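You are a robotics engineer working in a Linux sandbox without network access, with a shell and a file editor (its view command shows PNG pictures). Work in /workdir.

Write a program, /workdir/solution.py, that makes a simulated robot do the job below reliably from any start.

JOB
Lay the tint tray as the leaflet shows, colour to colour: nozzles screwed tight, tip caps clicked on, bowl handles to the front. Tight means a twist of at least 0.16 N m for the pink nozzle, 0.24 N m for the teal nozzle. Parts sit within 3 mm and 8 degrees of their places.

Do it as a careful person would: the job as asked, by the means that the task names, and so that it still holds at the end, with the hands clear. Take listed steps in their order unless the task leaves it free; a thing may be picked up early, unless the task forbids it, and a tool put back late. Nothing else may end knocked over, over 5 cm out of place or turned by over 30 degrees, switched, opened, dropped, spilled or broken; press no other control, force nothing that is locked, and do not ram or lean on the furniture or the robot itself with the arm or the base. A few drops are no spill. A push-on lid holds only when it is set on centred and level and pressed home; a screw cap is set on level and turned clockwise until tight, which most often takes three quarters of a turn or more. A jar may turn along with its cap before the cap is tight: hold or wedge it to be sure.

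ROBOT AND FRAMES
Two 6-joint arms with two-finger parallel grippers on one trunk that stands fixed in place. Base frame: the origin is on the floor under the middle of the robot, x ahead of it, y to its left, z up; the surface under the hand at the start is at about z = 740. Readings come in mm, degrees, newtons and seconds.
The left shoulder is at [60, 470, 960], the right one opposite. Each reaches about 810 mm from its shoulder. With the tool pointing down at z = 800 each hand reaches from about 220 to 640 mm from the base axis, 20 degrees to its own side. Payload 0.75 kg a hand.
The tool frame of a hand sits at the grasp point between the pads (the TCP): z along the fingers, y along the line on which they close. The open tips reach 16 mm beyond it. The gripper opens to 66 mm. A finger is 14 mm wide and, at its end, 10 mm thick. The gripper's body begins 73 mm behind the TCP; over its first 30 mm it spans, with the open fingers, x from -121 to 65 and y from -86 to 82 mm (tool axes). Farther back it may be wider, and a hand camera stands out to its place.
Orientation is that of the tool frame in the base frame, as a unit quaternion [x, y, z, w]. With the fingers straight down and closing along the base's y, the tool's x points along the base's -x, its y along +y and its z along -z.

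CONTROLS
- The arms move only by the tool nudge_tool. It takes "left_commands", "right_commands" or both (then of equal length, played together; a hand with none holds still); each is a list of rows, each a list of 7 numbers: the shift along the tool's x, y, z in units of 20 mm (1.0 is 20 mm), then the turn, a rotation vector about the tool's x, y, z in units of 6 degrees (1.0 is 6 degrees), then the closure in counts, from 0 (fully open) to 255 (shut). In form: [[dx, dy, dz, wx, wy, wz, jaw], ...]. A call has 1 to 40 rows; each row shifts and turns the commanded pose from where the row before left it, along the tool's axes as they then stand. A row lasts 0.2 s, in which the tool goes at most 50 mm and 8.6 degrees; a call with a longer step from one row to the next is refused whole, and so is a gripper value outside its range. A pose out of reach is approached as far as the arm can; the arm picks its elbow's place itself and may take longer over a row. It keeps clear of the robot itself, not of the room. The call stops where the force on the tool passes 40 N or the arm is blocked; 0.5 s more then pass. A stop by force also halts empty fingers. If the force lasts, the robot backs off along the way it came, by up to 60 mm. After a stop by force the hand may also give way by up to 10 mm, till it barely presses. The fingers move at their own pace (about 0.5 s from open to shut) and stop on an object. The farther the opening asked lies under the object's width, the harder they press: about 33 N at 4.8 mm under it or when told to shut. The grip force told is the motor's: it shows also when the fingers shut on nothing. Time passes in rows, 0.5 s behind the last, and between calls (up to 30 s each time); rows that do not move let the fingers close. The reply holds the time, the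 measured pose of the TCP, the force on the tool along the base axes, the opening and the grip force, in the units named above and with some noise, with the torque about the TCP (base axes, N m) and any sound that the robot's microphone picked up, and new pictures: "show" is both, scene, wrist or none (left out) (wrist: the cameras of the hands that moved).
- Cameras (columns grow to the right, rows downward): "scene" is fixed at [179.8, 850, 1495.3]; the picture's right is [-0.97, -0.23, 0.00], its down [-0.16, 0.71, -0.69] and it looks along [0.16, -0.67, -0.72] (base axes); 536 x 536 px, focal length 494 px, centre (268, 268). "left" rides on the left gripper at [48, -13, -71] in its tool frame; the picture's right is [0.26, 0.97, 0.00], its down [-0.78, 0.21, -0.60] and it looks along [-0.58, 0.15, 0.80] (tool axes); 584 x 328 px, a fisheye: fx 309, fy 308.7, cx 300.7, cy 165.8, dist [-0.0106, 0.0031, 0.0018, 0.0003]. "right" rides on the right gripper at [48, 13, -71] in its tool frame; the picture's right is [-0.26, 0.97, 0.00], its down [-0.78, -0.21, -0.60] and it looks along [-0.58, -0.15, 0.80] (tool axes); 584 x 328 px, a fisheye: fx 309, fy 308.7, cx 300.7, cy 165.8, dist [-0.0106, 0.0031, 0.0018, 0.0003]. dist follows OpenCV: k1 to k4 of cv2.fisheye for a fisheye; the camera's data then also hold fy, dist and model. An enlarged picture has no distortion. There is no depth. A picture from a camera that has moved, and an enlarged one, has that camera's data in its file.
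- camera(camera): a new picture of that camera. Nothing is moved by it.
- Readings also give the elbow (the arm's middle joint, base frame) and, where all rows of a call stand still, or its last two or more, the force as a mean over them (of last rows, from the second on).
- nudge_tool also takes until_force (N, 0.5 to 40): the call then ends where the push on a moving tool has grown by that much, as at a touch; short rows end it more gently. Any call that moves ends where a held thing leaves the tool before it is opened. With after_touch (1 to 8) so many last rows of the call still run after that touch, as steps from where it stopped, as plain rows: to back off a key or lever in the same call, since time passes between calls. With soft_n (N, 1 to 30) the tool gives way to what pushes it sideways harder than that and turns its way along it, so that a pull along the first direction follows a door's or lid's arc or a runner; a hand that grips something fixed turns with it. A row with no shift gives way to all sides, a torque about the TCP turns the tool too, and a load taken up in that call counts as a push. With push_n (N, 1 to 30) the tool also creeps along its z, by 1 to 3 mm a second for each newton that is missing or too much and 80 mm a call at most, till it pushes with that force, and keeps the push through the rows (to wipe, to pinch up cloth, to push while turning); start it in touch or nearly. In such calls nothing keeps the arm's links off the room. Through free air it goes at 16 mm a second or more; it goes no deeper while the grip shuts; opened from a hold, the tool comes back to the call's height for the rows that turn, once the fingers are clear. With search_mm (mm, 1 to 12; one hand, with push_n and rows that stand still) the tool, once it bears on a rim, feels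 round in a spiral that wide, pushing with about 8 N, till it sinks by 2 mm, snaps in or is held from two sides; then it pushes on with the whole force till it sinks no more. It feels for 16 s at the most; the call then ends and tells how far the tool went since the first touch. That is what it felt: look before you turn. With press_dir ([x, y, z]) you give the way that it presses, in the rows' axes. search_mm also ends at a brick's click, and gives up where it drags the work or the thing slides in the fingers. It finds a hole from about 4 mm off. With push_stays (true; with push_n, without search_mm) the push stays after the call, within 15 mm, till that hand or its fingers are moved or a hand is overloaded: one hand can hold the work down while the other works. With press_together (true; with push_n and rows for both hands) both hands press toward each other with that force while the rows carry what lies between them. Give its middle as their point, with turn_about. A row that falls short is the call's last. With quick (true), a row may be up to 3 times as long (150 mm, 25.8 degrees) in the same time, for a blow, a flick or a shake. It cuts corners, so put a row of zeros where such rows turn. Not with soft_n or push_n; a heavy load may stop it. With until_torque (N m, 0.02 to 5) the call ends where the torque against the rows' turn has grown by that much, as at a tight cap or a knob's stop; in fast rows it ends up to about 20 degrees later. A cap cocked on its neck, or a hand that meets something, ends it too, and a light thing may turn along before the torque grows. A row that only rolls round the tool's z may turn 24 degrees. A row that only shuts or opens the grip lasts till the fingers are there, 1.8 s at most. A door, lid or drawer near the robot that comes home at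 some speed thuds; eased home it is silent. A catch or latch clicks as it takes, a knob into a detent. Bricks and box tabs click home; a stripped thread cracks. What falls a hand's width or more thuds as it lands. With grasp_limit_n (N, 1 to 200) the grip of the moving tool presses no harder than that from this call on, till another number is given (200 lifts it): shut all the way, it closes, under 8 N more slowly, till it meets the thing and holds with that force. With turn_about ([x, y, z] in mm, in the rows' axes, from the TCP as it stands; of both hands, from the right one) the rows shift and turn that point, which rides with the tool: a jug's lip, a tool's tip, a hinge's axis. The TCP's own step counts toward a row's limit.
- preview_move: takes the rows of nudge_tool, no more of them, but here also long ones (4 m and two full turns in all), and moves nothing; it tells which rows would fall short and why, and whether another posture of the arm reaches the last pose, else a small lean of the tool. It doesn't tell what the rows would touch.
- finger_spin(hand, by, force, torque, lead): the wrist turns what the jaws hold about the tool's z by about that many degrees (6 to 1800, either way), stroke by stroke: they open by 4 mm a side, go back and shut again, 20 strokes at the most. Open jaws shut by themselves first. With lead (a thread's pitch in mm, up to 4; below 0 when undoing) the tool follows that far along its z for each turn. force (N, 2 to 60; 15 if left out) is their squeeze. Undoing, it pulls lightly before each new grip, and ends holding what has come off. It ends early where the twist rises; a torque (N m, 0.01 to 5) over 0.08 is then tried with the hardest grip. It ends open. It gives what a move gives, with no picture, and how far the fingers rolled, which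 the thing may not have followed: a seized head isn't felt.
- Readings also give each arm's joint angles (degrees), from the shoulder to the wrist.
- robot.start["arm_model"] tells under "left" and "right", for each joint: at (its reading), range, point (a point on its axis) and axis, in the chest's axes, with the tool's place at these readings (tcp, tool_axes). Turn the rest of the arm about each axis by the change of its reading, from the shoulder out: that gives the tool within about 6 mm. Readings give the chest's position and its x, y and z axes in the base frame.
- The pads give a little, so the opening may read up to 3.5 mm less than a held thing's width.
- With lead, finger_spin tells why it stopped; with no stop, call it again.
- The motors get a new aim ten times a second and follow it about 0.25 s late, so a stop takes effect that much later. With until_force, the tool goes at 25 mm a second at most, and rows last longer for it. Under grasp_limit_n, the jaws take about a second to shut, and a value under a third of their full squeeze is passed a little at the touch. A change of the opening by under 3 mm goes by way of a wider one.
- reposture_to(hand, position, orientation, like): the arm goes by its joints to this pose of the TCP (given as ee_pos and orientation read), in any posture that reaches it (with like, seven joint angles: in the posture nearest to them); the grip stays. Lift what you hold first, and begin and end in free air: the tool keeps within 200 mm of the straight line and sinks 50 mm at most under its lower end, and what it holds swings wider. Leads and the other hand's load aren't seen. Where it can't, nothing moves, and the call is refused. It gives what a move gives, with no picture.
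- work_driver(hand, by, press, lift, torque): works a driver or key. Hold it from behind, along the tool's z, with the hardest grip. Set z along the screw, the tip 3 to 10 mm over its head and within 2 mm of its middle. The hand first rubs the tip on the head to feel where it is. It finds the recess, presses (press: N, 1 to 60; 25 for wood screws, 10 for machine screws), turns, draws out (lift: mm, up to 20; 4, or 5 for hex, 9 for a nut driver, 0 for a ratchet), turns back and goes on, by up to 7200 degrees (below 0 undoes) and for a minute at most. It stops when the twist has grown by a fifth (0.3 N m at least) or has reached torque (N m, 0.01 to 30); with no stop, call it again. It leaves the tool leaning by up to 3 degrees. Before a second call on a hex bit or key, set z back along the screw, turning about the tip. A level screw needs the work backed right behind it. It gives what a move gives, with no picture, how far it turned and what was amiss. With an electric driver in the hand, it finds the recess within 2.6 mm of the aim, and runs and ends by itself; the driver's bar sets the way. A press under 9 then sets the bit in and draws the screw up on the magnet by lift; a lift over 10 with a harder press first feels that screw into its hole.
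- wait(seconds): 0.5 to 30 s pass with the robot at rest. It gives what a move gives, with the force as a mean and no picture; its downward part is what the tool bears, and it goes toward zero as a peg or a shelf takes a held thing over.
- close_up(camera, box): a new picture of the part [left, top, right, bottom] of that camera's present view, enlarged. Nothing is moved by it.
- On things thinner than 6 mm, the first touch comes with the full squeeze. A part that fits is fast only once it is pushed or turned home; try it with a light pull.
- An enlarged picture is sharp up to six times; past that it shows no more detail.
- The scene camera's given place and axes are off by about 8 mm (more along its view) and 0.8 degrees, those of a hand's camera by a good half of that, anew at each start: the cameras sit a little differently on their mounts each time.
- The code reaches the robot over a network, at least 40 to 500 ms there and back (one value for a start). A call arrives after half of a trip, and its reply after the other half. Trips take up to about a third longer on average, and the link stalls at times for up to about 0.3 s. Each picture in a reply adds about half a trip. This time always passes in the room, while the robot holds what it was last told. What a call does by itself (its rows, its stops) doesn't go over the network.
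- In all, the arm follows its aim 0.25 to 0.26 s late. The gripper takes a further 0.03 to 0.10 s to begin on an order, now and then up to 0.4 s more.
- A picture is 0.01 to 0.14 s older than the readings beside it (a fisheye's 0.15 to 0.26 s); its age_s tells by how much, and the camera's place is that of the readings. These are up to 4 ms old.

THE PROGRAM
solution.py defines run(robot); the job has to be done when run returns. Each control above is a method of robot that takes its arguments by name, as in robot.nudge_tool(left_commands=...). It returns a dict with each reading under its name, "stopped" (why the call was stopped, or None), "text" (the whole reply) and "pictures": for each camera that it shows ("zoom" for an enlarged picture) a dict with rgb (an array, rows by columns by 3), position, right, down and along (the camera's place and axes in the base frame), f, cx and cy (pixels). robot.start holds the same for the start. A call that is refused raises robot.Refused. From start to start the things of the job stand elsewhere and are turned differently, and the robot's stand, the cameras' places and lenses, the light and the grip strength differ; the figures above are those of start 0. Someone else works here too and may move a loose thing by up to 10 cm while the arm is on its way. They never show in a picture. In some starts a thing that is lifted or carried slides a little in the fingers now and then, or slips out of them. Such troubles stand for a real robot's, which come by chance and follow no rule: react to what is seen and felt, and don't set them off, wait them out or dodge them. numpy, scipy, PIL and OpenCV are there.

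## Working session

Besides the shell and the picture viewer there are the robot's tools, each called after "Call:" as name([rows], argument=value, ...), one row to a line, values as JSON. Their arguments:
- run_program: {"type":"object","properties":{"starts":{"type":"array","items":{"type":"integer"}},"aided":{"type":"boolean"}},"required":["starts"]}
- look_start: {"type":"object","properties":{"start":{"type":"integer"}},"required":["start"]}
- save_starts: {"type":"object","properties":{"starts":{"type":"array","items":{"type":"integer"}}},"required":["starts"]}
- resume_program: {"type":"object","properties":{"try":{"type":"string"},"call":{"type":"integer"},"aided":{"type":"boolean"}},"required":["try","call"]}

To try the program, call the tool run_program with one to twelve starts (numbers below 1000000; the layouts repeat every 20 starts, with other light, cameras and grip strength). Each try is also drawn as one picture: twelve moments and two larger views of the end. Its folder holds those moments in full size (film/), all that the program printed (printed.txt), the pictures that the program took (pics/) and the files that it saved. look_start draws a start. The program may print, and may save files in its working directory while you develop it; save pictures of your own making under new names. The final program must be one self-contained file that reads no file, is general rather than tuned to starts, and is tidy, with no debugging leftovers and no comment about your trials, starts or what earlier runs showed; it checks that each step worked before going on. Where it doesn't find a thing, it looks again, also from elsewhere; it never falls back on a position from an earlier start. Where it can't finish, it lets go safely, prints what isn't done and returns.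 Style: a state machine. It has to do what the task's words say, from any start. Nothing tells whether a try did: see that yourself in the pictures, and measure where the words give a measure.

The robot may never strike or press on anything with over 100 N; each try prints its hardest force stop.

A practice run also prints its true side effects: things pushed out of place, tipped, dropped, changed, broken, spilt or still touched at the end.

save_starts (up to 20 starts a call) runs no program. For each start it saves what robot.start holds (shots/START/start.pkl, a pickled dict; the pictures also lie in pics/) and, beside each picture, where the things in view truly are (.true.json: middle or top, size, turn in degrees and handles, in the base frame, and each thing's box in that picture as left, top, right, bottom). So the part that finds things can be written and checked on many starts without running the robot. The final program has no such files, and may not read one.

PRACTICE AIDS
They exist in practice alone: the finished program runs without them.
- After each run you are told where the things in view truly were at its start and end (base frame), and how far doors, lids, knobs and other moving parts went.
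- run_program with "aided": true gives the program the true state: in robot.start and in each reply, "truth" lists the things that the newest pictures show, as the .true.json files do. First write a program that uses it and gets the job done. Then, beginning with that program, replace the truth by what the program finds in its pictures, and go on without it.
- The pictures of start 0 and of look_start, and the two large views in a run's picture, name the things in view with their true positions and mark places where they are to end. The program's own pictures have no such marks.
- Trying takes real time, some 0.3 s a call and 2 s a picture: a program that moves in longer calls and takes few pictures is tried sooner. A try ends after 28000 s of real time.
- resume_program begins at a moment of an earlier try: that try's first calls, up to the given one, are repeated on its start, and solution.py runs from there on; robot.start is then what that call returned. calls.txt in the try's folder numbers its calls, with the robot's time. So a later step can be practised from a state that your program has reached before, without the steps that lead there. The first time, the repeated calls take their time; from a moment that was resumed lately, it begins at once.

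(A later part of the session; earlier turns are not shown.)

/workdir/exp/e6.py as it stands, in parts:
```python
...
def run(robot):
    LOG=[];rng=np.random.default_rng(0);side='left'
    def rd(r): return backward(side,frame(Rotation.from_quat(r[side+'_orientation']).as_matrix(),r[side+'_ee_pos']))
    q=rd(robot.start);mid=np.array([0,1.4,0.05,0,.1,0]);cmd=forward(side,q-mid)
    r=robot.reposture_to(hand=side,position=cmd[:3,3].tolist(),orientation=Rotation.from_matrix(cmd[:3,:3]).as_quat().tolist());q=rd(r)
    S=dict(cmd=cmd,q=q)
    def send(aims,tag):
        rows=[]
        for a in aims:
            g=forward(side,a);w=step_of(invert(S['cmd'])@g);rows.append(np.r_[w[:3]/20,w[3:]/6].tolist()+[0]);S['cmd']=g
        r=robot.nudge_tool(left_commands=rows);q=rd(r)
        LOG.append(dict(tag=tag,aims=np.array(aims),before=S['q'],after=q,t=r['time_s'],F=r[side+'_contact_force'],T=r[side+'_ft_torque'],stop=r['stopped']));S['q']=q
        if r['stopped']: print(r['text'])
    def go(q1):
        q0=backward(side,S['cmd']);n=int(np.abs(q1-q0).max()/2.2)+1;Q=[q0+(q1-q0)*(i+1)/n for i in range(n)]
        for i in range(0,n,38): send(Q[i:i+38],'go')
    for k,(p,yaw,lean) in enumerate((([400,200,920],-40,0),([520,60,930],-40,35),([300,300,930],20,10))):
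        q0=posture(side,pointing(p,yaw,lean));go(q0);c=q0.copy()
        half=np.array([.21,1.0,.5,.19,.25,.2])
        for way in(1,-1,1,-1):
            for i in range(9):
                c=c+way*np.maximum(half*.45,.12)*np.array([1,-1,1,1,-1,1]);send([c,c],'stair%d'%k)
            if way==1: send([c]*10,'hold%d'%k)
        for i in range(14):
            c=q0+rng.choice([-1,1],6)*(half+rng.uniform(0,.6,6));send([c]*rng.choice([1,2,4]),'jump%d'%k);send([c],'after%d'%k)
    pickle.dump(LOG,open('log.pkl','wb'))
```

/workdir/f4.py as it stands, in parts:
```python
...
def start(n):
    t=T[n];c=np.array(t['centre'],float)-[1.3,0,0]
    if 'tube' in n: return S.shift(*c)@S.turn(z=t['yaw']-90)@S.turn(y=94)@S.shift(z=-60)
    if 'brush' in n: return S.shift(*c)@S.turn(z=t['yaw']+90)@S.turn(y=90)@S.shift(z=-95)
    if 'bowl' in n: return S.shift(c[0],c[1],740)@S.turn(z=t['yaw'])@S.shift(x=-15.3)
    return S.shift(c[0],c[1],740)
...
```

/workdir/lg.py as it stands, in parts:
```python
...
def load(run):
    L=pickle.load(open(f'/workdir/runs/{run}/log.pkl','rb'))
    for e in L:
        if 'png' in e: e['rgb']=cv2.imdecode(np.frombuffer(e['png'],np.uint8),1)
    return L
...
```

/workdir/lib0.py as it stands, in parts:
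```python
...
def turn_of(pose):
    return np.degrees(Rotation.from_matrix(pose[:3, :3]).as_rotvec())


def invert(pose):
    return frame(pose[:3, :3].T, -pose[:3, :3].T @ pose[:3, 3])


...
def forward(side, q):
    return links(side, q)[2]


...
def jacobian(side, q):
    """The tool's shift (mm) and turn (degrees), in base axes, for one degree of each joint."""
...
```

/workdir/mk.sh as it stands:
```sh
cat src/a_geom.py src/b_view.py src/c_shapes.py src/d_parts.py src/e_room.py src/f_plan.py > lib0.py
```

Call:
run_program(starts=[2,3])

```text
start 2: the program ran to its end; ended at 233 s after 202 calls; force stops 0; side effects: none; picture: runs/009_start2/film.png
truly, at the start (base frame, mm): tint tray middle [353.0, 56.0, 766.0], turned -88.0 degrees; pink colour bowl middle [538.0, 395.0, 766.0], turned -15.0 degrees; pink banded bottle middle [594.0, -240.0, 797.0], turned 135.0 degrees; pink tint tube middle [287.0, -200.0, 750.0], turned 15.0 degrees; pink colour brush middle [543.0, 132.0, 753.0], turned 170.0 degrees; teal colour bowl middle [350.0, 356.0, 766.0], turned 30.0 degrees; teal banded bottle middle [543.0, -64.0, 797.0], turned 90.0 degrees; teal tint tube middle [373.0, -198.0, 750.0], turned 3.0 degrees; teal colour brush middle [590.0, 93.0, 753.0], turned 170.0 degrees; pink nozzle middle [569.0, -128.0, 765.0], turned -122.0 degrees; pink tip cap middle [464.0, -188.0, 749.0], turned 100.0 degrees; teal nozzle middle [503.0, -142.0, 765.0], turned 171.0 degrees; teal tip cap middle [528.0, -192.0, 749.0], turned -59.0 degrees; brush rest middle [567.0, 112.0, 745.0], turned -100.0 degrees
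truly, at the end (base frame, mm): tint tray middle [353.0, 56.0, 766.0], turned -88.0 degrees; pink colour bowl middle [538.0, 395.0, 766.0], turned -15.0 degrees; pink banded bottle middle [594.0, -240.0, 797.0], turned 135.0 degrees; pink tint tube middle [287.0, -200.0, 750.0], turned 15.0 degrees; pink colour brush middle [543.0, 132.0, 753.0], turned 170.0 degrees; teal colour bowl middle [350.0, 356.0, 766.0], turned 30.0 degrees; teal banded bottle middle [543.0, -64.0, 797.0], turned 90.0 degrees; teal tint tube middle [373.0, -198.0, 750.0], turned 3.0 degrees; teal colour brush middle [590.0, 93.0, 753.0], turned 170.0 degrees; pink nozzle middle [569.0, -128.0, 765.0], turned -122.0 degrees; pink tip cap middle [464.0, -188.0, 749.0], turned 100.0 degrees; teal nozzle middle [503.0, -142.0, 765.0], turned 171.0 degrees; teal tip cap middle [528.0, -192.0, 749.0], turned -59.0 degrees; purple mask carton middle [430.0, 540.0, 749.0], turned -2.0 degrees; brush rest middle [567.0, 112.0, 745.0], turned -100.0 degrees; pink mailer right inner wall middle [385.0, 634.0, 741.0], turned to -0.0 degrees (shut 90.0, open 0.0)
truly, parts that move: pink mailer right inner wall turns from 90 (shut) to 0 (open) degrees: -0 at the start, -0 to -0 on the way, -0 at the end

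start 3: the program ran to its end; ended at 229 s after 202 calls; force stops 0; side effects: none; picture: runs/009_start3/film.png
truly, at the start (base frame, mm): tint tray middle [378.0, 47.0, 766.0], turned -88.0 degrees; pink colour bowl middle [576.0, 238.0, 766.0], turned 3.0 degrees; pink banded bottle middle [581.0, -242.0, 797.0], turned -70.0 degrees; pink tint tube middle [283.0, -224.0, 750.0], turned -10.0 degrees; pink colour brush middle [546.0, 63.0, 753.0], turned -177.0 degrees; teal colour bowl middle [383.0, 354.0, 766.0], turned -99.0 degrees; teal banded bottle middle [582.0, -103.0, 797.0], turned -85.0 degrees; teal tint tube middle [363.0, -214.0, 750.0], turned -4.0 degrees; teal colour brush middle [601.0, 35.0, 753.0], turned -177.0 degrees; pink nozzle middle [553.0, -168.0, 765.0], turned -67.0 degrees; pink tip cap middle [433.0, -150.0, 749.0], turned 141.0 degrees; teal nozzle middle [487.0, -195.0, 765.0], turned -63.0 degrees; teal tip cap middle [422.0, -272.0, 749.0], turned -75.0 degrees; brush rest middle [574.0, 49.0, 745.0], turned -88.0 degrees
truly, at the end (base frame, mm): tint tray middle [378.0, 47.0, 766.0], turned -88.0 degrees; pink colour bowl middle [576.0, 238.0, 766.0], turned 3.0 degrees; pink banded bottle middle [581.0, -242.0, 797.0], turned -70.0 degrees; pink tint tube middle [283.0, -224.0, 750.0], turned -10.0 degrees; pink colour brush middle [546.0, 63.0, 753.0], turned -177.0 degrees; teal colour bowl middle [383.0, 354.0, 766.0], turned -99.0 degrees; teal banded bottle middle [582.0, -103.0, 797.0], turned -85.0 degrees; teal tint tube middle [363.0, -214.0, 750.0], turned -4.0 degrees; teal colour brush middle [601.0, 35.0, 753.0], turned -177.0 degrees; pink nozzle middle [553.0, -168.0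, 765.0], turned -67.0 degrees; pink tip cap middle [433.0, -150.0, 749.0], turned 141.0 degrees; teal nozzle middle [487.0, -195.0, 765.0], turned -63.0 degrees; teal tip cap middle [422.0, -272.0, 749.0], turned -75.0 degrees; purple mask carton middle [430.0, 540.0, 749.0], turned -2.0 degrees; pink mailer right inner wall middle [385.0, 634.0, 741.0], turned to -0.0 degrees (shut 90.0, open 0.0); pink mailer right wall top middle [385.0, 667.0, 741.0], turned to -0.0 degrees (shut 90.0, open 0.0)
truly, parts that move: pink mailer right inner wall turns from 90 (shut) to 0 (open) degrees: -0 at the start, -0 to -0 on the way, -0 at the end; pink mailer right wall top turns from 90 (shut) to 0 (open) degrees: -0 at the start, -0 to -0 on the way, -0 at the end
```

```bash
cd /workdir && python -c "import matplotlib; print(matplotlib.__version__)"; cat > /tmp/a.py <<'EOF'
import pickle,numpy as np
np.set_printoptions(precision=2,suppress=True,linewidth=190,floatmode='fixed',sign='+')
L=pickle.load(open('runs/009_start2/log.pkl','rb'))
for e in L:
    if e['tag'][-1] in '0' : print('%-7s'%e['tag'],len(e['aims']),'lag',e['after']-e['aims'][-1],'moved',e['after']-e['before'],np.array(e['F']).round(0).astype(int))
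EOF
python /tmp/a.py
```

```text
stair0  2 lag [-0.29 +2.45 +0.19 -0.23 -0.08 -0.04] moved [+0.03 -0.26 +0.38 -0.08 -0.34 -0.00] [+5 -5 -6]
stair0  2 lag [-0.31 +2.28 +0.06 -0.16 +0.02 +0.03] moved [+0.10 -0.62 +0.09 +0.19 -0.02 +0.19] [+16 -12  +0]
stair0  2 lag [-0.12 +2.32 -0.11 +0.03 +0.27 -0.15] moved [+0.31 -0.41 +0.06 +0.31 +0.13 -0.06] [+14 -12  -1]
stair0  2 lag [-0.24 +2.23 +0.04 -0.05 -0.05 -0.03] moved [-0.00 -0.55 +0.37 +0.04 -0.44 +0.24] [+15 -13  +0]
stair0  2 lag [-0.34 +2.48 -0.28 -0.21 +0.26 -0.15] moved [+0.02 -0.20 -0.10 -0.04 +0.19 -0.00] [+11 -10  -4]
stair0  2 lag [-0.19 +2.33 -0.11 +0.06 +0.22 -0.32] moved [+0.27 -0.60 +0.40 +0.39 -0.16 -0.05] [+14 -12  +0]
stair0  2 lag [-0.18 +2.18 -0.03 -0.14 +0.06 -0.29] moved [+0.13 -0.60 +0.30 -0.08 -0.29 +0.15] [+15 -12  +0]
stair0  2 lag [-0.15 +2.26 -0.18 +0.01 +0.14 -0.29] moved [+0.15 -0.37 +0.08 +0.27 -0.03 +0.12] [+15 -13  +0]
stair0  2 lag [-0.21 +2.44 -0.37 -0.19 +0.27 -0.19] moved [+0.06 -0.26 +0.03 -0.08 +0.01 +0.22] [+12  -9  -3]
hold0   10 lag [-0.20 +2.37 -0.32 -0.19 +0.30 -0.19] moved [+0.00 -0.07 +0.04 -0.00 +0.03 -0.00] [+11  -7  -2]
stair0  2 lag [-0.08 +1.95 -0.06 -0.07 +0.11 +0.03] moved [-0.00 +0.03 +0.04 -0.00 -0.07 +0.11] [+12  -8  +1]
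stair0  2 lag [+0.03 +1.49 +0.19 +0.05 -0.02 -0.09] moved [-0.01 -0.01 +0.02 +0.00 -0.01 -0.25] [+8 -6 -1]
stair0  2 lag [+0.04 +0.93 +0.55 -0.14 -0.32 +0.13] moved [-0.11 -0.10 +0.13 -0.31 -0.18 +0.11] [-3 +3 -2]
stair0  2 lag [+0.10 +0.49 +0.74 -0.02 -0.41 -0.05] moved [-0.06 +0.01 -0.04 +0.00 +0.03 -0.31] [-5 +5 -2]
stair0  2 lag [+0.23 +0.05 +0.93 +0.10 -0.50 +0.06] moved [+0.01 +0.01 -0.03 +0.00 +0.02 -0.01] [-9 +8 -1]
stair0  2 lag [+0.14 +0.24 +0.86 +0.11 -0.22 +0.08] moved [-0.22 +0.64 -0.29 -0.12 +0.41 -0.10] [-10  +9  -1]
stair0  2 lag [+0.15 +0.20 +0.88 +0.19 -0.28 +0.21] moved [-0.10 +0.40 -0.21 -0.04 +0.06 +0.01] [-13 +11  -3]
stair0  2 lag [+0.20 +0.20 +1.03 +0.19 -0.37 +0.18] moved [-0.07 +0.45 -0.08 -0.12 +0.03 -0.14] [-12 +12  -4]
stair0  2 lag [+0.14 +0.22 +0.97 +0.16 -0.40 +0.18] moved [-0.18 +0.48 -0.28 -0.15 +0.10 -0.12] [-14 +11  -3]
stair0  2 lag [+0.07 +0.66 +0.65 +0.11 +0.05 -0.02] moved [+0.05 -0.02 -0.09 +0.08 +0.33 -0.08] [-12 +10  -4]
stair0  2 lag [-0.07 +1.14 +0.34 -0.05 +0.11 -0.11] moved [-0.02 +0.04 -0.08 -0.04 -0.07 +0.03] [+2 -2 +0]
stair0  2 lag [-0.20 +1.59 +0.08 -0.16 +0.27 -0.11] moved [-0.01 -0.00 -0.04 +0.00 +0.04 +0.12] [+4 -3 -1]
stair0  2 lag [-0.17 +1.99 -0.06 -0.32 +0.25 -0.10] moved [+0.14 -0.05 +0.08 -0.04 -0.14 +0.13] [+12 -10  +0]
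stair0  2 lag [-0.21 +2.46 -0.32 -0.29 +0.45 -0.26] moved [+0.09 +0.02 -0.03 +0.15 +0.08 -0.04] [+11 -10  -2]
stair0  2 lag [-0.16 +2.14 +0.02 -0.02 +0.05 -0.44] moved [+0.17 -0.77 +0.57 +0.39 -0.52 -0.06] [+16 -12  +0]
stair0  2 lag [-0.22 +2.50 -0.21 -0.10 +0.37 -0.52] moved [+0.06 -0.09 -0.01 +0.04 +0.20 +0.04] [+9 -7 -5]
stair0  2 lag [-0.32 +2.08 -0.05 -0.22 +0.26 -0.04] moved [+0.02 -0.88 +0.38 -0.00 -0.23 +0.60] [+15 -12  +1]
stair0  2 lag [-0.15 +2.00 +0.12 +0.05 +0.15 -0.12] moved [+0.29 -0.53 +0.40 +0.39 -0.23 +0.04] [+14 -13  +0]
hold0   10 lag [-0.12 +1.94 +0.19 +0.05 +0.14 -0.15] moved [+0.03 -0.06 +0.08 +0.00 -0.01 -0.04] [+11  -9  +0]
stair0  2 lag [-0.01 +1.46 +0.46 +0.13 -0.10 -0.01] moved [-0.01 -0.03 +0.04 -0.04 -0.12 +0.02] [+4 -2 -3]
stair0  2 lag [-0.03 +1.03 +0.61 -0.10 -0.06 +0.16] moved [-0.14 +0.02 -0.07 -0.35 +0.16 +0.05] [-4 +4 -5]
stair0  2 lag [+0.06 +0.60 +0.77 +0.01 -0.13 +0.32] moved [-0.03 +0.02 -0.07 -0.00 +0.05 +0.03] [-3 +3 +0]
stair0  2 lag [+0.14 +0.17 +0.91 +0.02 -0.16 -0.10] moved [-0.04 +0.02 -0.08 -0.11 +0.09 -0.53] [-13 +11  -4]
stair0  2 lag [+0.11 +0.17 +0.96 +0.14 -0.19 +0.06] moved [-0.15 +0.45 -0.18 -0.00 +0.09 +0.04] [-13 +10  -2]
stair0  2 lag [+0.11 +0.16 +0.81 +0.18 -0.22 +0.08] moved [-0.12 +0.43 -0.38 -0.08 +0.09 -0.10] [-12 +10  -3]
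stair0  2 lag [+0.03 +0.29 +0.77 -0.01 -0.09 +0.14] moved [-0.19 +0.58 -0.26 -0.31 +0.26 -0.06] [-14 +12  -3]
stair0  2 lag [+0.14 +0.26 +0.73 +0.04 -0.20 +0.16] moved [-0.01 +0.42 -0.27 -0.08 +0.00 -0.10] [-13 +12  -2]
stair0  2 lag [+0.17 +0.11 +0.95 +0.12 -0.38 +0.17] moved [-0.09 +0.30 +0.00 -0.04 -0.05 -0.11] [-12 +10  -1]
jump0   2 lag [-0.13 +0.26 -0.03 +0.11 -0.02 +0.11] moved [-0.08 +1.63 +0.07 -0.56 -0.32 -0.58] [+1 -1 +5]
after0  1 lag [-0.11 +0.32 -0.06 +0.15 +0.07 +0.08] moved [+0.02 +0.07 -0.04 +0.04 +0.08 -0.03] [+0 -1 +4]
jump0   4 lag [-0.10 +2.45 +0.36 -0.21 +0.02 -0.07] moved [+0.02 -0.80 -0.02 +0.90 +0.06 +0.00] [+6 -4 -4]
after0  1 lag [-0.13 +2.37 +0.42 -0.25 -0.07 -0.03] moved [-0.03 -0.08 +0.06 -0.04 -0.09 +0.04] [+7 -4 -4]
jump0   2 lag [+0.02 +2.21 +0.85 +0.07 +0.15 +0.29] moved [-0.69 -0.11 -1.04 -0.81 -0.05 -0.10] [-2 +1 -7]
after0  1 lag [-0.01 +2.17 +0.82 +0.03 +0.12 +0.33] moved [-0.03 -0.04 -0.04 -0.04 -0.03 +0.04] [+0 +1 -7]
jump0   2 lag [-0.29 +0.43 -0.51 +0.02 -0.18 -0.40] moved [+0.63 +1.08 +0.36 +0.79 +1.09 +0.79] [+2 -3 +5]
after0  1 lag [-0.28 +0.40 -0.40 +0.02 -0.26 -0.40] moved [+0.00 -0.03 +0.11 +0.00 -0.08 -0.00] [+2 -2 +4]
jump0   4 lag [+0.13 +0.65 -0.44 +0.21 -0.08 -0.01] moved [-0.28 +0.17 -0.15 -0.61 +0.42 -0.00] [+2 -1 +2]
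after0  1 lag [+0.11 +0.62 -0.33 +0.21 -0.16 +0.01] moved [-0.01 -0.03 +0.11 +0.00 -0.08 +0.01] [+3 +0 +4]
jump0   4 lag [-0.22 +2.47 +0.45 +0.15 +0.32 -0.07] moved [+0.42 -1.03 -0.46 -0.03 +0.03 -0.89] [-1 +1 -8]
after0  1 lag [-0.22 +2.43 +0.43 +0.11 +0.27 +0.05] moved [-0.00 -0.04 -0.02 -0.04 -0.05 +0.12] [-1 +0 -8]
jump0   4 lag [-0.21 +0.40 +0.03 +0.09 -0.10 +0.03] moved [+0.11 +0.62 +0.68 -0.17 -0.29 -0.15] [-1 +0 +5]
after0  1 lag [-0.19 +0.46 -0.02 +0.13 -0.01 -0.00] moved [+0.02 +0.06 -0.05 +0.04 +0.10 -0.03] [-2 +1 +3]
jump0   1 lag [+0.26 +0.37 -0.17 +0.27 +0.24 -0.33] moved [-0.59 +0.35 +0.06 -0.09 -0.73 +0.73] [+2 +0 +6]
after0  1 lag [+0.23 +0.41 -0.14 +0.27 +0.16 -0.30] moved [-0.03 +0.05 +0.03 +0.00 -0.08 +0.03] [+2 +0 +6]
jump0   1 lag [-0.19 +0.51 +0.57 -0.12 +0.08 -0.29] moved [+0.65 -0.00 -0.85 +0.88 +1.18 +0.01] [-9 +6 -1]
after0  1 lag [-0.18 +0.52 +0.55 -0.12 +0.08 -0.15] moved [+0.01 +0.01 -0.02 +0.00 +0.01 +0.14] [-6 +4 +0]
jump0   1 lag [-0.23 +0.44 -0.36 +0.11 +0.04 -0.03] moved [+0.12 +0.01 +0.97 -0.08 +0.00 -1.11] [+2 -3 +3]
after0  1 lag [-0.19 +0.48 -0.36 +0.15 +0.11 -0.08] moved [+0.04 +0.04 -0.00 +0.03 +0.07 -0.05] [+2 -3 +3]
jump0   4 lag [-0.07 +0.56 +0.66 +0.17 +0.17 -0.27] moved [+0.22 +0.01 -0.84 -0.51 +0.02 +1.35] [-6 +5 +0]
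after0  1 lag [-0.12 +0.52 +0.70 +0.02 +0.09 -0.16] moved [-0.06 -0.04 +0.04 -0.15 -0.07 +0.11] [-6 +5 -1]
jump0   4 lag [+0.28 +2.42 -0.37 -0.02 +0.47 -0.04] moved [-0.57 -1.04 +0.58 +0.50 -1.03 -0.84] [+16 -12  +0]
after0  1 lag [+0.28 +2.40 -0.35 -0.02 +0.47 -0.03] moved [-0.01 -0.01 +0.02 +0.00 -0.01 +0.01] [+15 -12  +0]
jump0   1 lag [+0.11 +0.07 +0.88 -0.15 -0.32 -0.35] moved [-0.18 +0.61 -0.18 +0.05 +0.40 +0.67] [-15 +11  -2]
after0  1 lag [+0.10 +0.11 +0.83 -0.15 -0.32 -0.34] moved [-0.01 +0.04 -0.05 +0.00 +0.00 +0.01] [-10 +10  +0]
jump0   4 lag [-0.23 +0.58 +0.57 +0.07 +0.25 +0.14] moved [+0.27 +0.04 -0.39 -0.72 -0.52 -0.99] [-7 +6 +0]
after0  1 lag [-0.22 +0.62 +0.50 +0.07 +0.29 +0.13] moved [+0.01 +0.03 -0.07 -0.00 +0.04 -0.01] [-6 +5 +1]Traceback (most recent call last):
  File "<string>", line 1, in <module>
    import matplotlib; print(matplotlib.__version__)
    ^^^^^^^^^^^^^^^^^
ModuleNotFoundError: No module named 'matplotlib'
```

```bash
cd /workdir && sh mk.sh && cat > /tmp/a.py <<'EOF'
import pickle,numpy as np,sys
sys.path.insert(0,'/workdir')
from lib0 import *
np.set_printoptions(precision=2,suppress=True,linewidth=190,floatmode='fixed',sign='+')
L=pickle.load(open('runs/009_start3/log.pkl','rb'))
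for e in L:
    if e['tag'] in ('stair1','hold1'):
        a,b,c=[forward('left',x) for x in (e['after'],e['before'],e['aims'][-1])]
        print('%-7s'%e['tag'],'lag',e['after']-e['aims'][-1],'cart',(a-c)[:3,3],turn_of(a@invert(c)))
d=pickle.load(open('shots/0/start.pkl','rb'));print(d['left_orientation'],d['left_ee_pos'],d['left_joint angles'],d['pictures']['left']['position'],d['pictures']['left']['along'])
EOF
python /tmp/a.py
```

```text
stair1  lag [+0.08 +0.90 +0.34 -0.27 +0.53 -0.05] cart [ -1.67  +3.46 -13.09] [+1.40 +1.13 -0.02]
stair1  lag [-0.01 +1.41 +0.11 +0.56 +0.34 -0.64] cart [ -2.52  +0.51 -16.57] [+1.12 +1.50 -0.37]
stair1  lag [-0.08 +1.74 +0.36 +0.21 +0.24 -0.29] cart [ -3.26  +1.14 -21.65] [+1.54 +1.77 -0.25]
stair1  lag [-0.14 +2.24 +0.42 +0.10 -0.10 -0.20] cart [ -3.18  +0.46 -26.72] [+1.71 +1.90 -0.28]
stair1  lag [-0.27 +2.59 +0.25 -0.31 +0.11 +0.13] cart [ -3.48  +0.06 -29.68] [+2.13 +2.06 -0.26]
stair1  lag [-0.33 +2.57 +0.20 -0.33 +0.09 +0.06] cart [ -3.46  -0.65 -29.04] [+2.10 +1.96 -0.36]
stair1  lag [-0.31 +2.65 +0.11 -0.52 +0.07 +0.19] cart [ -2.63  -0.58 -29.19] [+2.16 +1.86 -0.30]
stair1  lag [-0.30 +2.54 +0.04 -0.43 +0.28 +0.04] cart [ -2.78  -0.62 -27.93] [+2.18 +1.89 -0.38]
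stair1  lag [-0.04 +2.66 -0.10 +0.53 +0.46 -0.39] cart [ -2.11  -0.17 -28.57] [+1.77 +2.46 -0.20]
hold1   lag [-0.06 +2.49 +0.15 +0.21 +0.33 -0.02] cart [ -2.31  +0.63 -28.37] [+1.82 +2.37 -0.02]
stair1  lag [+0.02 +2.05 +0.39 -0.51 +0.04 +0.49] cart [ -0.88  +2.48 -24.73] [+1.78 +1.73 +0.27]
stair1  lag [+0.12 +1.57 +0.62 +0.12 -0.05 +0.06] cart [ -1.53  +2.72 -21.09] [+1.30 +1.71 +0.20]
stair1  lag [+0.16 +1.10 +0.87 +0.05 -0.25 +0.10] cart [ -1.46  +3.45 -17.44] [+1.06 +1.37 +0.25]
stair1  lag [+0.04 +0.60 +0.90 -0.10 -0.05 +0.39] cart [ -2.48  +3.06 -12.68] [+0.86 +1.17 +0.33]
stair1  lag [+0.16 +0.27 +0.99 +0.08 -0.18 +0.32] cart [-1.88 +3.66 -9.52] [+0.51 +0.99 +0.44]
stair1  lag [+0.15 +0.47 +0.77 -0.22 -0.08 +0.36] cart [ -1.06  +3.74 -10.25] [+0.76 +0.86 +0.38]
stair1  lag [+0.25 +0.28 +1.01 +0.30 -0.13 -0.18] cart [-1.72 +4.31 -9.77] [+0.63 +0.98 +0.19]
stair1  lag [+0.20 +0.19 +1.05 +0.06 -0.19 -0.16] cart [-1.77 +4.26 -8.99] [+0.73 +0.76 +0.07]
stair1  lag [+0.23 +0.28 +0.72 +0.20 +0.22 -0.32] cart [-1.60 +4.20 -8.50] [+0.81 +0.92 +0.03]
stair1  lag [+0.06 +0.79 +0.54 +0.29 +0.17 -0.35] cart [ -2.47  +2.26 -12.59] [+0.95 +1.17 -0.14]
stair1  lag [+0.00 +1.23 +0.32 -0.04 +0.32 -0.19] cart [ -2.12  +2.11 -16.07] [+1.36 +1.30 -0.15]
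stair1  lag [-0.15 +1.67 +0.27 -0.49 +0.18 +0.42] cart [ -2.26  +1.24 -20.05] [+1.57 +1.42 +0.06]
stair1  lag [-0.19 +2.17 -0.05 -0.14 +0.47 +0.09] cart [ -2.78  +0.16 -23.82] [+1.78 +1.88 -0.15]
stair1  lag [-0.24 +2.61 -0.06 -0.32 +0.40 +0.21] cart [ -2.78  -0.04 -28.28] [+2.10 +2.07 -0.15]
stair1  lag [-0.29 +2.46 +0.40 -0.52 +0.03 +0.26] cart [ -3.46  +0.35 -29.14] [+2.17 +1.93 -0.23]
stair1  lag [-0.29 +2.48 +0.28 -0.51 +0.07 +0.17] cart [ -3.03  -0.08 -28.59] [+2.16 +1.86 -0.30]
stair1  lag [-0.00 +2.68 +0.02 +0.34 +0.19 -0.07] cart [ -1.58  +0.38 -29.23] [+1.70 +2.37 +0.04]
stair1  lag [-0.05 +2.66 +0.18 +0.09 -0.09 +0.00] cart [ -1.31  +0.23 -29.47] [+1.74 +2.13 -0.02]
hold1   lag [-0.05 +2.56 +0.21 +0.14 +0.10 +0.02] cart [ -1.91  +0.53 -29.07] [+1.78 +2.27 -0.00]
stair1  lag [+0.06 +2.11 +0.39 +0.06 +0.21 +0.11] cart [ -1.78  +2.18 -25.63] [+1.68 +2.11 +0.16]
stair1  lag [+0.16 +1.60 +0.66 +0.15 +0.00 +0.15] cart [ -1.53  +3.22 -21.79] [+1.31 +1.86 +0.32]
stair1  lag [+0.10 +1.15 +0.86 -0.19 -0.21 +0.35] cart [ -1.66  +3.35 -17.94] [+1.17 +1.37 +0.32]
stair1  lag [+0.10 +0.76 +0.50 -0.15 +0.24 +0.25] cart [ -1.38  +3.06 -12.18] [+0.99 +1.12 +0.26]
stair1  lag [+0.07 +0.44 +0.78 +0.07 +0.04 +0.07] cart [ -2.28  +2.86 -10.32] [+0.75 +1.01 +0.15]
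stair1  lag [+0.10 +0.57 +0.38 +0.21 +0.32 +0.16] cart [-1.66 +2.34 -9.45] [+0.63 +1.14 +0.29]
stair1  lag [+0.12 +0.36 +0.57 +0.07 +0.27 -0.03] cart [-1.82 +3.11 -8.47] [+0.77 +0.93 +0.12]
stair1  lag [+0.04 +0.49 +0.67 -0.24 +0.06 +0.32] cart [-1.87 +2.96 -9.99] [+0.85 +0.87 +0.23]
stair1  lag [-0.00 +0.30 +0.76 -0.09 -0.09 +0.31] cart [-2.30 +2.30 -8.30] [+0.57 +0.78 +0.23]
[0.001, 1.0, 0.004, -0.004] [369.0, 196.0, 987.4] [41.6, 12.0, 0.0, 88.4, 0.0, 80.4, 41.5] [ +321.60  +182.40 +1057.60] [+0.57 +0.16 -0.81]
```

```bash
cd /workdir && sed -i "s/stop=r\['stopped'\]/stop=r['stopped'],J=r[side+'_joint angles'],E=r[side+'_elbow'],P=r[side+'_ee_pos'],O=r[side+'_orientation']/; s/,(\[300,300,930\],20,10))):/)):/" exp/e6.py && cat src/a_geom.py exp/e6.py > solution.py; grep -n "enumerate" exp/e6.py
```

```text
19:    for k,(p,yaw,lean) in enumerate((([400,200,920],-40,0),([520,60,930],-40,35))):
```

Call:
run_program(starts=[3])

```text
start 3: the program ran to its end; ended at 152 s after 135 calls; force stops 0; side effects: none; picture: runs/010_start3/film.png
truly, at the start (base frame, mm): tint tray middle [378.0, 47.0, 766.0], turned -88.0 degrees; pink colour bowl middle [576.0, 238.0, 766.0], turned 3.0 degrees; pink banded bottle middle [581.0, -242.0, 797.0], turned -70.0 degrees; pink tint tube middle [283.0, -224.0, 750.0], turned -10.0 degrees; pink colour brush middle [546.0, 63.0, 753.0], turned -177.0 degrees; teal colour bowl middle [383.0, 354.0, 766.0], turned -99.0 degrees; teal banded bottle middle [582.0, -103.0, 797.0], turned -85.0 degrees; teal tint tube middle [363.0, -214.0, 750.0], turned -4.0 degrees; teal colour brush middle [601.0, 35.0, 753.0], turned -177.0 degrees; pink nozzle middle [553.0, -168.0, 765.0], turned -67.0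 degrees; pink tip cap middle [433.0, -150.0, 749.0], turned 141.0 degrees; teal nozzle middle [487.0, -195.0, 765.0], turned -63.0 degrees; teal tip cap middle [422.0, -272.0, 749.0], turned -75.0 degrees; brush rest middle [574.0, 49.0, 745.0], turned -88.0 degrees
truly, at the end (base frame, mm): tint tray middle [378.0, 47.0, 766.0], turned -88.0 degrees; pink colour bowl middle [576.0, 238.0, 766.0], turned 3.0 degrees; pink banded bottle middle [581.0, -242.0, 797.0], turned -70.0 degrees; pink tint tube middle [283.0, -224.0, 750.0], turned -10.0 degrees; pink colour brush middle [546.0, 63.0, 753.0], turned -177.0 degrees; teal colour bowl middle [383.0, 354.0, 766.0], turned -99.0 degrees; teal banded bottle middle [582.0, -103.0, 797.0], turned -85.0 degrees; teal tint tube middle [363.0, -214.0, 750.0], turned -4.0 degrees; teal colour brush middle [601.0, 35.0, 753.0], turned -177.0 degrees; pink nozzle middle [553.0, -168.0, 765.0], turned -67.0 degrees; pink tip cap middle [433.0, -150.0, 749.0], turned 141.0 degrees; teal nozzle middle [487.0, -195.0, 765.0], turned -63.0 degrees; teal tip cap middle [422.0, -272.0, 749.0], turned -75.0 degrees; brush rest middle [574.0, 49.0, 745.0], turned -88.0 degrees; tint tray leaflet middle [786.0, 122.0, 873.0], turned -97.0 degrees
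```

```bash
cd /workdir && cat > /tmp/a.py <<'EOF'
import pickle,numpy as np,sys
sys.path.insert(0,'/workdir')
from lib0 import *
np.set_printoptions(precision=2,suppress=True,linewidth=190,floatmode='fixed',sign='+')
L=pickle.load(open('runs/010_start3/log.pkl','rb'))
for e in L:
    if e['tag'] in ('stair1','hold1'):
        j=e['J'];J=np.array([-j[0],j[1],j[3],j[4],j[5],j[6]])
        print('%-7s'%e['tag'],'lag',J-e['aims'][-1],'ik-J',e['after']-J,np.array(e['P'])-forward('left',J)[:3,3],j[2])
EOF
python /tmp/a.py
```

```text
stair1  lag [+0.08 +0.78 +0.60 +0.51 +0.23 -0.55] ik-J [+0.04 +0.03 -0.02 +0.18 +0.05 -0.22] [-0.02 +0.11 -0.28] 0.0
stair1  lag [-0.04 +1.23 +0.38 -0.01 +0.35 -0.17] ik-J [+0.07 -0.06 +0.13 +0.15 -0.20 -0.15] [+0.30 +0.27 +0.10] 0.0
stair1  lag [-0.16 +1.68 +0.15 -0.23 +0.47 +0.21] ik-J [+0.05 -0.01 +0.02 +0.06 -0.10 -0.10] [+0.45 +0.21 +0.20] 0.0
stair1  lag [-0.18 +2.13 +0.43 +0.45 +0.09 -0.31] ik-J [+0.07 -0.04 +0.01 +0.03 -0.06 -0.04] [+0.53 +0.38 +0.43] 0.0
stair1  lag [-0.20 +2.58 +0.20 +0.23 +0.21 -0.23] ik-J [-0.01 -0.05 +0.01 -0.14 +0.01 +0.17] [+0.08 +0.12 +0.42] 0.0
stair1  lag [-0.12 +2.73 -0.02 +0.21 +0.33 -0.35] ik-J [-0.06 -0.05 +0.10 -0.08 -0.19 +0.15] [-0.25 -0.48 +0.23] 0.0
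stair1  lag [-0.14 +2.68 -0.15 +0.19 +0.45 -0.37] ik-J [-0.06 +0.01 -0.02 +0.03 -0.07 +0.00] [-0.21 -0.71 +0.19] 0.0
stair1  lag [-0.16 +2.63 -0.07 +0.07 +0.37 -0.09] ik-J [-0.02 -0.00 +0.09 +0.05 -0.17 -0.05] [-0.16 -0.31 -0.24] 0.0
stair1  lag [-0.18 +2.48 +0.30 -0.05 +0.19 -0.11] ik-J [+0.03 +0.01 +0.01 +0.05 -0.08 +0.04] [+0.27 +0.02 -0.03] 0.0
hold1   lag [-0.18 +2.38 +0.50 -0.05 +0.09 -0.11] ik-J [+0.04 -0.04 +0.07 -0.01 -0.19 +0.06] [+0.48 +0.16 +0.31] 0.0
stair1  lag [-0.06 +1.93 +0.73 -0.13 +0.07 +0.01] ik-J [+0.02 -0.06 +0.01 -0.08 -0.02 +0.25] [+0.31 +0.25 +0.60] 0.0
stair1  lag [+0.06 +1.48 +0.85 +0.09 -0.05 -0.17] ik-J [+0.05 -0.05 +0.03 +0.02 +0.04 +0.02] [+0.12 +0.50 +0.20] 0.0
stair1  lag [+0.18 +0.93 +0.68 +0.41 +0.23 -0.45] ik-J [-0.01 +0.03 +0.05 -0.06 -0.13 +0.24] [+0.10 -0.06 -0.46] 0.0
stair1  lag [+0.20 +0.48 +0.60 +0.43 +0.31 -0.33] ik-J [+0.03 +0.07 +0.02 +0.10 -0.01 +0.04] [-0.00 +0.16 -0.87] 0.0
stair1  lag [+0.22 +0.23 +0.83 +0.45 -0.01 -0.21] ik-J [+0.00 -0.03 +0.12 +0.13 -0.11 -0.06] [-0.30 -0.07 -0.24] 0.0
stair1  lag [+0.24 +0.38 +0.95 +0.17 -0.13 -0.09] ik-J [+0.03 +0.02 +0.02 +0.16 -0.07 -0.10] [+0.01 -0.11 -0.26] 0.0
stair1  lag [+0.16 +0.33 +0.98 -0.31 -0.25 +0.13] ik-J [-0.01 -0.05 +0.11 +0.11 -0.10 -0.07] [-0.34 -0.12 -0.03] 0.0
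stair1  lag [+0.18 +0.38 +0.80 -0.19 +0.03 +0.05] ik-J [-0.00 -0.08 +0.09 +0.07 -0.13 -0.09] [-0.10 -0.14 +0.51] 0.0
stair1  lag [+0.20 +0.43 +0.63 -0.07 +0.21 -0.03] ik-J [-0.01 +0.01 +0.08 -0.05 -0.20 +0.06] [+0.15 -0.16 -0.24] 0.0
stair1  lag [+0.08 +0.88 +0.30 +0.21 +0.33 -0.15] ik-J [+0.02 +0.02 +0.14 +0.01 -0.19 +0.03] [+0.01 +0.18 -0.81] 0.0
stair1  lag [-0.04 +1.33 +0.08 +0.09 +0.35 -0.27] ik-J [+0.01 +0.01 +0.18 -0.07 -0.22 +0.09] [-0.00 +0.28 -0.90] 0.0
stair1  lag [-0.16 +1.78 +0.05 -0.03 +0.27 -0.19] ik-J [+0.04 +0.03 +0.03 +0.01 -0.15 +0.03] [+0.44 +0.08 -0.20] 0.0
stair1  lag [-0.18 +2.23 -0.17 -0.15 +0.39 -0.11] ik-J [-0.00 +0.03 +0.01 +0.07 -0.01 -0.11] [-0.17 -0.12 -0.40] 0.0
stair1  lag [-0.10 +2.68 -0.20 +0.13 +0.51 -0.23] ik-J [-0.04 -0.03 +0.05 -0.07 +0.00 -0.00] [-0.33 -0.08 +0.00] 0.0
stair1  lag [-0.12 +2.53 +0.08 +0.11 +0.43 -0.35] ik-J [-0.02 +0.04 +0.01 +0.02 -0.04 -0.01] [-0.14 -0.24 -0.42] 0.0
stair1  lag [-0.14 +2.58 +0.05 +0.09 +0.45 -0.37] ik-J [-0.01 +0.04 +0.01 -0.01 -0.16 +0.07] [+0.26 -0.31 -0.19] 0.0
stair1  lag [-0.16 +2.53 +0.13 +0.07 +0.37 -0.39] ik-J [+0.00 +0.10 -0.09 -0.13 +0.01 +0.22] [+0.47 +0.04 -0.41] 0.0
stair1  lag [-0.08 +2.78 -0.10 +0.15 +0.39 -0.51] ik-J [+0.03 -0.04 +0.08 +0.13 -0.09 -0.06] [-0.04 +0.11 -0.03] 0.0
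hold1   lag [-0.08 +2.68 +0.00 +0.15 +0.39 -0.51] ik-J [+0.01 +0.00 +0.00 -0.11 -0.01 +0.21] [+0.25 +0.26 +0.00] 0.0
stair1  lag [+0.04 +2.13 +0.23 +0.07 +0.27 -0.39] ik-J [+0.04 +0.04 +0.04 +0.03 +0.03 +0.07] [+0.04 +0.47 -0.77] 0.0
stair1  lag [+0.16 +1.68 +0.45 -0.01 +0.05 +0.03] ik-J [-0.10 +0.04 +0.03 -0.28 +0.00 +0.37] [-0.46 -0.26 -0.68] 0.0
stair1  lag [+0.18 +1.23 +0.38 +0.31 +0.33 -0.05] ik-J [+0.06 +0.02 +0.04 +0.10 -0.08 -0.11] [+0.28 +0.26 -0.37] 0.0
stair1  lag [+0.20 +0.78 +0.30 +0.33 +0.51 +0.07] ik-J [-0.00 +0.01 -0.00 -0.10 +0.02 +0.22] [+0.09 +0.19 -0.08] 0.0
stair1  lag [+0.22 +0.43 +0.53 +0.25 +0.09 +0.19] ik-J [-0.07 +0.03 -0.00 -0.08 -0.01 +0.24] [-0.39 -0.48 -0.23] 0.0
stair1  lag [+0.14 +0.48 +0.55 +0.07 +0.27 +0.11] ik-J [+0.00 +0.01 +0.06 -0.06 -0.16 +0.12] [+0.24 -0.02 -0.21] 0.0
stair1  lag [+0.06 +0.43 +0.78 -0.41 +0.05 +0.23] ik-J [-0.03 +0.00 -0.03 +0.07 +0.06 +0.07] [-0.37 -0.33 +0.03] 0.0
stair1  lag [+0.08 +0.28 +0.90 +0.11 -0.07 -0.05] ik-J [-0.02 -0.01 +0.03 -0.18 +0.05 +0.25] [-0.08 +0.29 -0.14] 0.0
stair1  lag [+0.10 +0.43 +0.73 +0.23 +0.21 -0.03] ik-J [+0.06 +0.02 +0.03 +0.06 -0.11 -0.11] [+0.43 +0.22 -0.23] 0.0
```

```bash
cd /workdir && cat > /tmp/a.py <<'EOF'
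import pickle,numpy as np,sys
sys.path.insert(0,'/workdir')
from lib0 import *
np.set_printoptions(precision=2,suppress=True,linewidth=190,floatmode='fixed',sign='+')
for run in('009_start2','009_start3','010_start3'):
  L=pickle.load(open(f'runs/{run}/log.pkl','rb'))
  for k in '012':
    X=[];Y=[]
    for e in L:
        if e['tag'][-1]==k:
            J=jacobian('left',e['after']);J[:3]*=57.3/1000
            X.append(e['after']-e['aims'][-1]);Y.append(J.T@np.r_[e['F'],e['T']])
    if not X: continue
    X,Y=np.array(X),np.array(Y);P=[np.polyfit(X[:,j],Y[:,j],1) for j in range(6)]
    print(run,k,'K',np.array([p[0]*57.3 for p in P]),'zero',np.array([-p[1]/p[0] for p in P]),'res',np.array([np.std(Y[:,j]-np.polyval(P[j],X[:,j])) for j in range(6)]),'sd',Y.std(0))
    print('    lag 8%',np.percentile(X,8,axis=0),'92%',np.percentile(X,92,axis=0),'tau',np.percentile(Y,8,axis=0),np.percentile(Y,92,axis=0))
EOF
python /tmp/a.py
```

```text
009_start2 0 K [ +78.31  +13.83 +425.83   +8.44 -344.36   +9.97] zero [-0.11 -0.18 +0.29 -0.02 -0.02 -0.11] res [+0.26 +1.50 +1.95 +0.14 +1.87 +0.04] sd [+0.35 +1.51 +3.97 +0.14 +2.33 +0.05]
    lag 8% [-0.27 +0.17 -0.36 -0.21 -0.32 -0.34] 92% [+0.20 +2.45 +0.91 +0.19 +0.30 +0.18] tau [-0.49 -2.13 -5.61 -0.19 -3.46 -0.07] [+0.54 +2.04 +5.83 +0.18 +3.11 +0.08]
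009_start2 1 K [+128.70   -4.69 +430.07   +3.71  +23.55   +1.92] zero [-0.07 +9.51 +0.15 -0.06 -0.28 +0.11] res [+0.38 +1.38 +3.03 +0.11 +2.82 +0.07] sd [+0.56 +1.38 +4.50 +0.12 +2.83 +0.07]
    lag 8% [-0.33 +0.47 -0.45 -0.29 -0.12 -0.39] 92% [+0.15 +2.83 +0.75 +0.30 +0.59 +0.25] tau [-0.80 -0.90 -5.42 -0.16 -3.57 -0.10] [+0.74 +2.28 +6.11 +0.16 +3.66 +0.09]
009_start2 2 K [+102.31   +7.74 +411.69  +13.29 -215.31   +6.28] zero [+0.09 -2.00 +0.22 -0.16 -0.01 -0.34] res [+0.40 +1.11 +1.66 +0.24 +1.61 +0.05] sd [+0.49 +1.12 +3.64 +0.24 +1.82 +0.05]
    lag 8% [-0.15 -0.08 -0.31 -0.09 -0.24 -0.57] 92% [+0.30 +1.69 +0.82 +0.31 +0.34 +0.09] tau [-0.71 -1.24 -4.75 -0.28 -2.60 -0.07] [+0.71 +2.13 +4.89 +0.43 +2.16 +0.09]
009_start3 0 K [ +73.97  +31.10 +357.45  -11.51 -111.60   +8.72] zero [+0.02 +0.53 +0.38 +0.12 -0.12 -0.05] res [+0.24 +1.26 +2.28 +0.12 +2.01 +0.04] sd [+0.35 +1.35 +3.29 +0.13 +2.06 +0.05]
    lag 8% [-0.26 +0.11 -0.15 -0.22 -0.32 -0.27] 92% [+0.27 +2.28 +0.93 +0.27 +0.34 +0.26] tau [-0.47 -1.95 -4.63 -0.14 -3.02 -0.07] [+0.55 +2.42 +4.57 +0.19 +2.60 +0.07]
009_start3 1 K [ +83.24  +21.87 +480.05   +2.13  +83.19   +3.63] zero [-0.02 +0.01 +0.35 +0.28 +0.10 -0.03] res [+0.45 +1.28 +2.48 +0.09 +2.31 +0.06] sd [+0.52 +1.33 +3.62 +0.10 +2.33 +0.07]
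    lag 8% [-0.29 +0.30 -0.04 -0.46 -0.19 -0.35] 92% [+0.25 +2.66 +0.87 +0.42 +0.43 +0.36] tau [-0.72 -1.60 -4.23 -0.13 -3.02 -0.09] [+0.89 +1.84 +4.97 +0.12 +3.00 +0.09]
009_start3 2 K [+108.12  +14.37 +401.35  +11.20 -203.85   +4.51] zero [+0.07 -0.07 +0.36 +0.11 -0.06 -0.04] res [+0.30 +0.86 +1.35 +0.18 +1.33 +0.05] sd [+0.46 +0.88 +2.84 +0.19 +1.53 +0.05]
    lag 8% [-0.21 -0.14 -0.13 -0.18 -0.28 -0.38] 92% [+0.30 +1.55 +0.82 +0.28 +0.36 +0.24] tau [-0.69 -1.20 -3.82 -0.28 -2.25 -0.08] [+0.60 +1.76 +4.03 +0.29 +1.90 +0.07]
010_start3 0 K [ +83.45  +25.31 +433.11  -11.41 -174.46   +9.11] zero [+0.04 +0.38 +0.32 +0.23 -0.02 -0.10] res [+0.28 +1.16 +2.03 +0.14 +2.01 +0.04] sd [+0.38 +1.22 +3.30 +0.14 +2.08 +0.05]
    lag 8% [-0.23 +0.18 -0.12 -0.18 -0.21 -0.31] 92% [+0.26 +2.23 +0.77 +0.21 +0.30 +0.17] tau [-0.57 -1.89 -4.65 -0.16 -3.08 -0.07] [+0.57 +1.99 +4.40 +0.22 +2.53 +0.08]
010_start3 1 K [+116.61  +20.09 +425.82   +1.92  -17.81   +2.76] zero [+0.03 +0.05 +0.33 +0.47 +0.61 +0.07] res [+0.37 +1.16 +2.39 +0.07 +2.32 +0.06] sd [+0.48 +1.21 +3.56 +0.07 +2.32 +0.06]
    lag 8% [-0.17 +0.35 -0.12 -0.23 -0.21 -0.55] 92% [+0.24 +2.69 +0.89 +0.48 +0.43 +0.28] tau [-0.64 -1.04 -4.37 -0.10 -3.06 -0.10] [+0.76 +2.12 +4.87 +0.10 +3.03 +0.07]
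```

```bash
cd /workdir && sed -i 's/J.T@np.r_\[e\[.F.\],e\[.T.\]\]/np.r_[(J.T@np.r_[e["F"],0,0,0])[:3],(J.T@np.r_[0,0,0,e["T"]])[3:]]/' /tmp/a.py && python /tmp/a.py | grep -v lag; python - <<'EOF'
import pickle,numpy as np,sys
sys.path.insert(0,'/workdir')
from lib0 import *
np.set_printoptions(precision=2,suppress=True,linewidth=190,floatmode='fixed',sign='+')
L=pickle.load(open('/workdir/runs/009_start2/log.pkl','rb'))
for k in '012':
    X=[];Y=[]
    for e in L:
        if e['tag'][-1]==k:
            J=jacobian('left',e['after']);J[:3]*=57.3/1000
            X.append(np.r_[np.radians(e['after']-e['aims'][-1]),1]);Y.append(J.T@np.r_[e['F'],e['T']])
    X,Y=np.array(X),np.array(Y);A=np.linalg.lstsq(X,Y,rcond=None)[0];print(A.T,(Y-X@A).std(0))
    print(np.linalg.svd(Y-Y.mean(0))[1])
EOF
```

```text
009_start2 0 K [ +70.17   +4.91 +432.58  +21.84  +42.98   +9.97] zero [-0.11 -2.36 +0.29 -0.06 -0.02 -0.11] res [+0.26 +1.59 +2.18 +0.06 +0.27 +0.04] sd [+0.33 +1.60 +4.13 +0.08 +0.32 +0.05]
009_start2 1 K [+126.23   -7.71 +442.32   +5.70  +32.64   +1.92] zero [-0.07 +6.12 +0.16 +0.04 +0.17 +0.11] res [+0.38 +1.58 +3.15 +0.08 +0.32 +0.07] sd [+0.56 +1.58 +4.65 +0.09 +0.36 +0.07]
009_start2 2 K [ +97.98   -5.82 +415.95  +11.35  +50.36   +6.28] zero [+0.10 +4.54 +0.21 -0.05 +0.04 -0.34] res [+0.41 +1.13 +1.88 +0.08 +0.23 +0.05] sd [+0.49 +1.13 +3.77 +0.09 +0.31 +0.05]
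009_start3 0 K [ +66.77  +29.78 +362.48  +15.29   +4.73   +8.72] zero [+0.03 +0.54 +0.39 -0.01 -0.28 -0.05] res [+0.24 +1.38 +2.40 +0.06 +0.24 +0.04] sd [+0.33 +1.45 +3.40 +0.08 +0.24 +0.05]
009_start3 1 K [ +79.30  +21.47 +484.47   +3.35  +17.86   +3.63] zero [-0.02 -0.07 +0.35 -0.03 +0.18 -0.03] res [+0.44 +1.43 +2.59 +0.08 +0.24 +0.06] sd [+0.51 +1.47 +3.72 +0.08 +0.25 +0.07]
009_start3 2 K [+104.44   +4.70 +407.51   +7.54  +31.94   +4.51] zero [+0.07 -1.51 +0.36 -0.03 +0.00 -0.04] res [+0.31 +0.88 +1.46 +0.06 +0.19 +0.05] sd [+0.46 +0.88 +2.92 +0.07 +0.23 +0.05]
010_start3 0 K [ +77.04  +21.56 +434.10  +15.56  +12.69   +9.11] zero [+0.04 +0.30 +0.32 -0.03 -0.06 -0.10] res [+0.27 +1.23 +2.17 +0.07 +0.23 +0.04] sd [+0.36 +1.27 +3.39 +0.08 +0.24 +0.05]
010_start3 1 K [+112.32  +18.52 +423.94   +3.18  +17.76   +2.76] zero [+0.03 +0.06 +0.33 +0.31 +0.01 +0.07] res [+0.37 +1.28 +2.53 +0.08 +0.25 +0.06] sd [+0.47 +1.31 +3.64 +0.08 +0.26 +0.06]
[[ +72.57   +1.21   +0.70   -7.51   -4.79  +24.08   +0.14]
 [  -9.06  +50.22 +195.44   +9.18  +48.60   +4.71   -1.67]
 [ -15.53 -104.52 +367.95   +8.52 +134.88  +22.12   +0.27]
 [ -35.67   -1.14   +1.69  +25.13   +5.72   +1.59   -0.02]
 [  -6.64  -93.19 +178.10  +16.99 +104.34  +13.30   +0.85]
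 [  +0.57   -0.15   +1.43   +9.18   +0.87   +6.39   +0.01]] [+0.25 +0.62 +1.44 +0.10 +0.62 +0.03]
[+37.93 +10.50  +2.76  +1.35  +0.66  +0.20]
[[+137.16   +0.39   +1.79  -17.19   -0.35   +8.80   +0.16]
 [ +68.99  +48.30 +210.11  -67.04 +114.26  -92.09   -1.81]
 [+187.80 -124.41 +366.00 -130.25 +258.24 -166.01   +1.44]
 [ -26.57   -0.54   +3.92  +15.82   +5.01   +7.97   -0.05]
 [ +94.88  -95.76 +200.57  -63.94 +171.01  -78.10   +1.31]
 [  -0.12   -0.27   +0.49  +10.75   +1.29   +8.58   +0.00]] [+0.37 +0.76 +1.53 +0.09 +0.72 +0.06]
[+43.62  +9.52  +4.11  +1.19  +0.83  +0.08]
[[ +84.87  -14.30  +21.41   -6.41   +5.26  +17.92   +0.03]
 [ +22.53  +36.78 +149.05  +18.88  +41.98  -39.67   -0.93]
 [ +60.57 -117.13 +358.01  +40.48  +76.55 -128.70   -0.37]
 [ -41.81   -3.21  +20.88  +28.59   +7.50   -4.68   +0.02]
 [ +41.91  -88.21 +152.63   -0.81  +66.77  -49.58   +0.15]
 [  +2.52   -0.47   +0.04  +10.50   +1.49   +8.83   +0.03]] [+0.25 +0.35 +1.11 +0.14 +0.41 +0.04]
[+33.62  +7.26  +2.76  +1.47  +0.81  +0.15]
```

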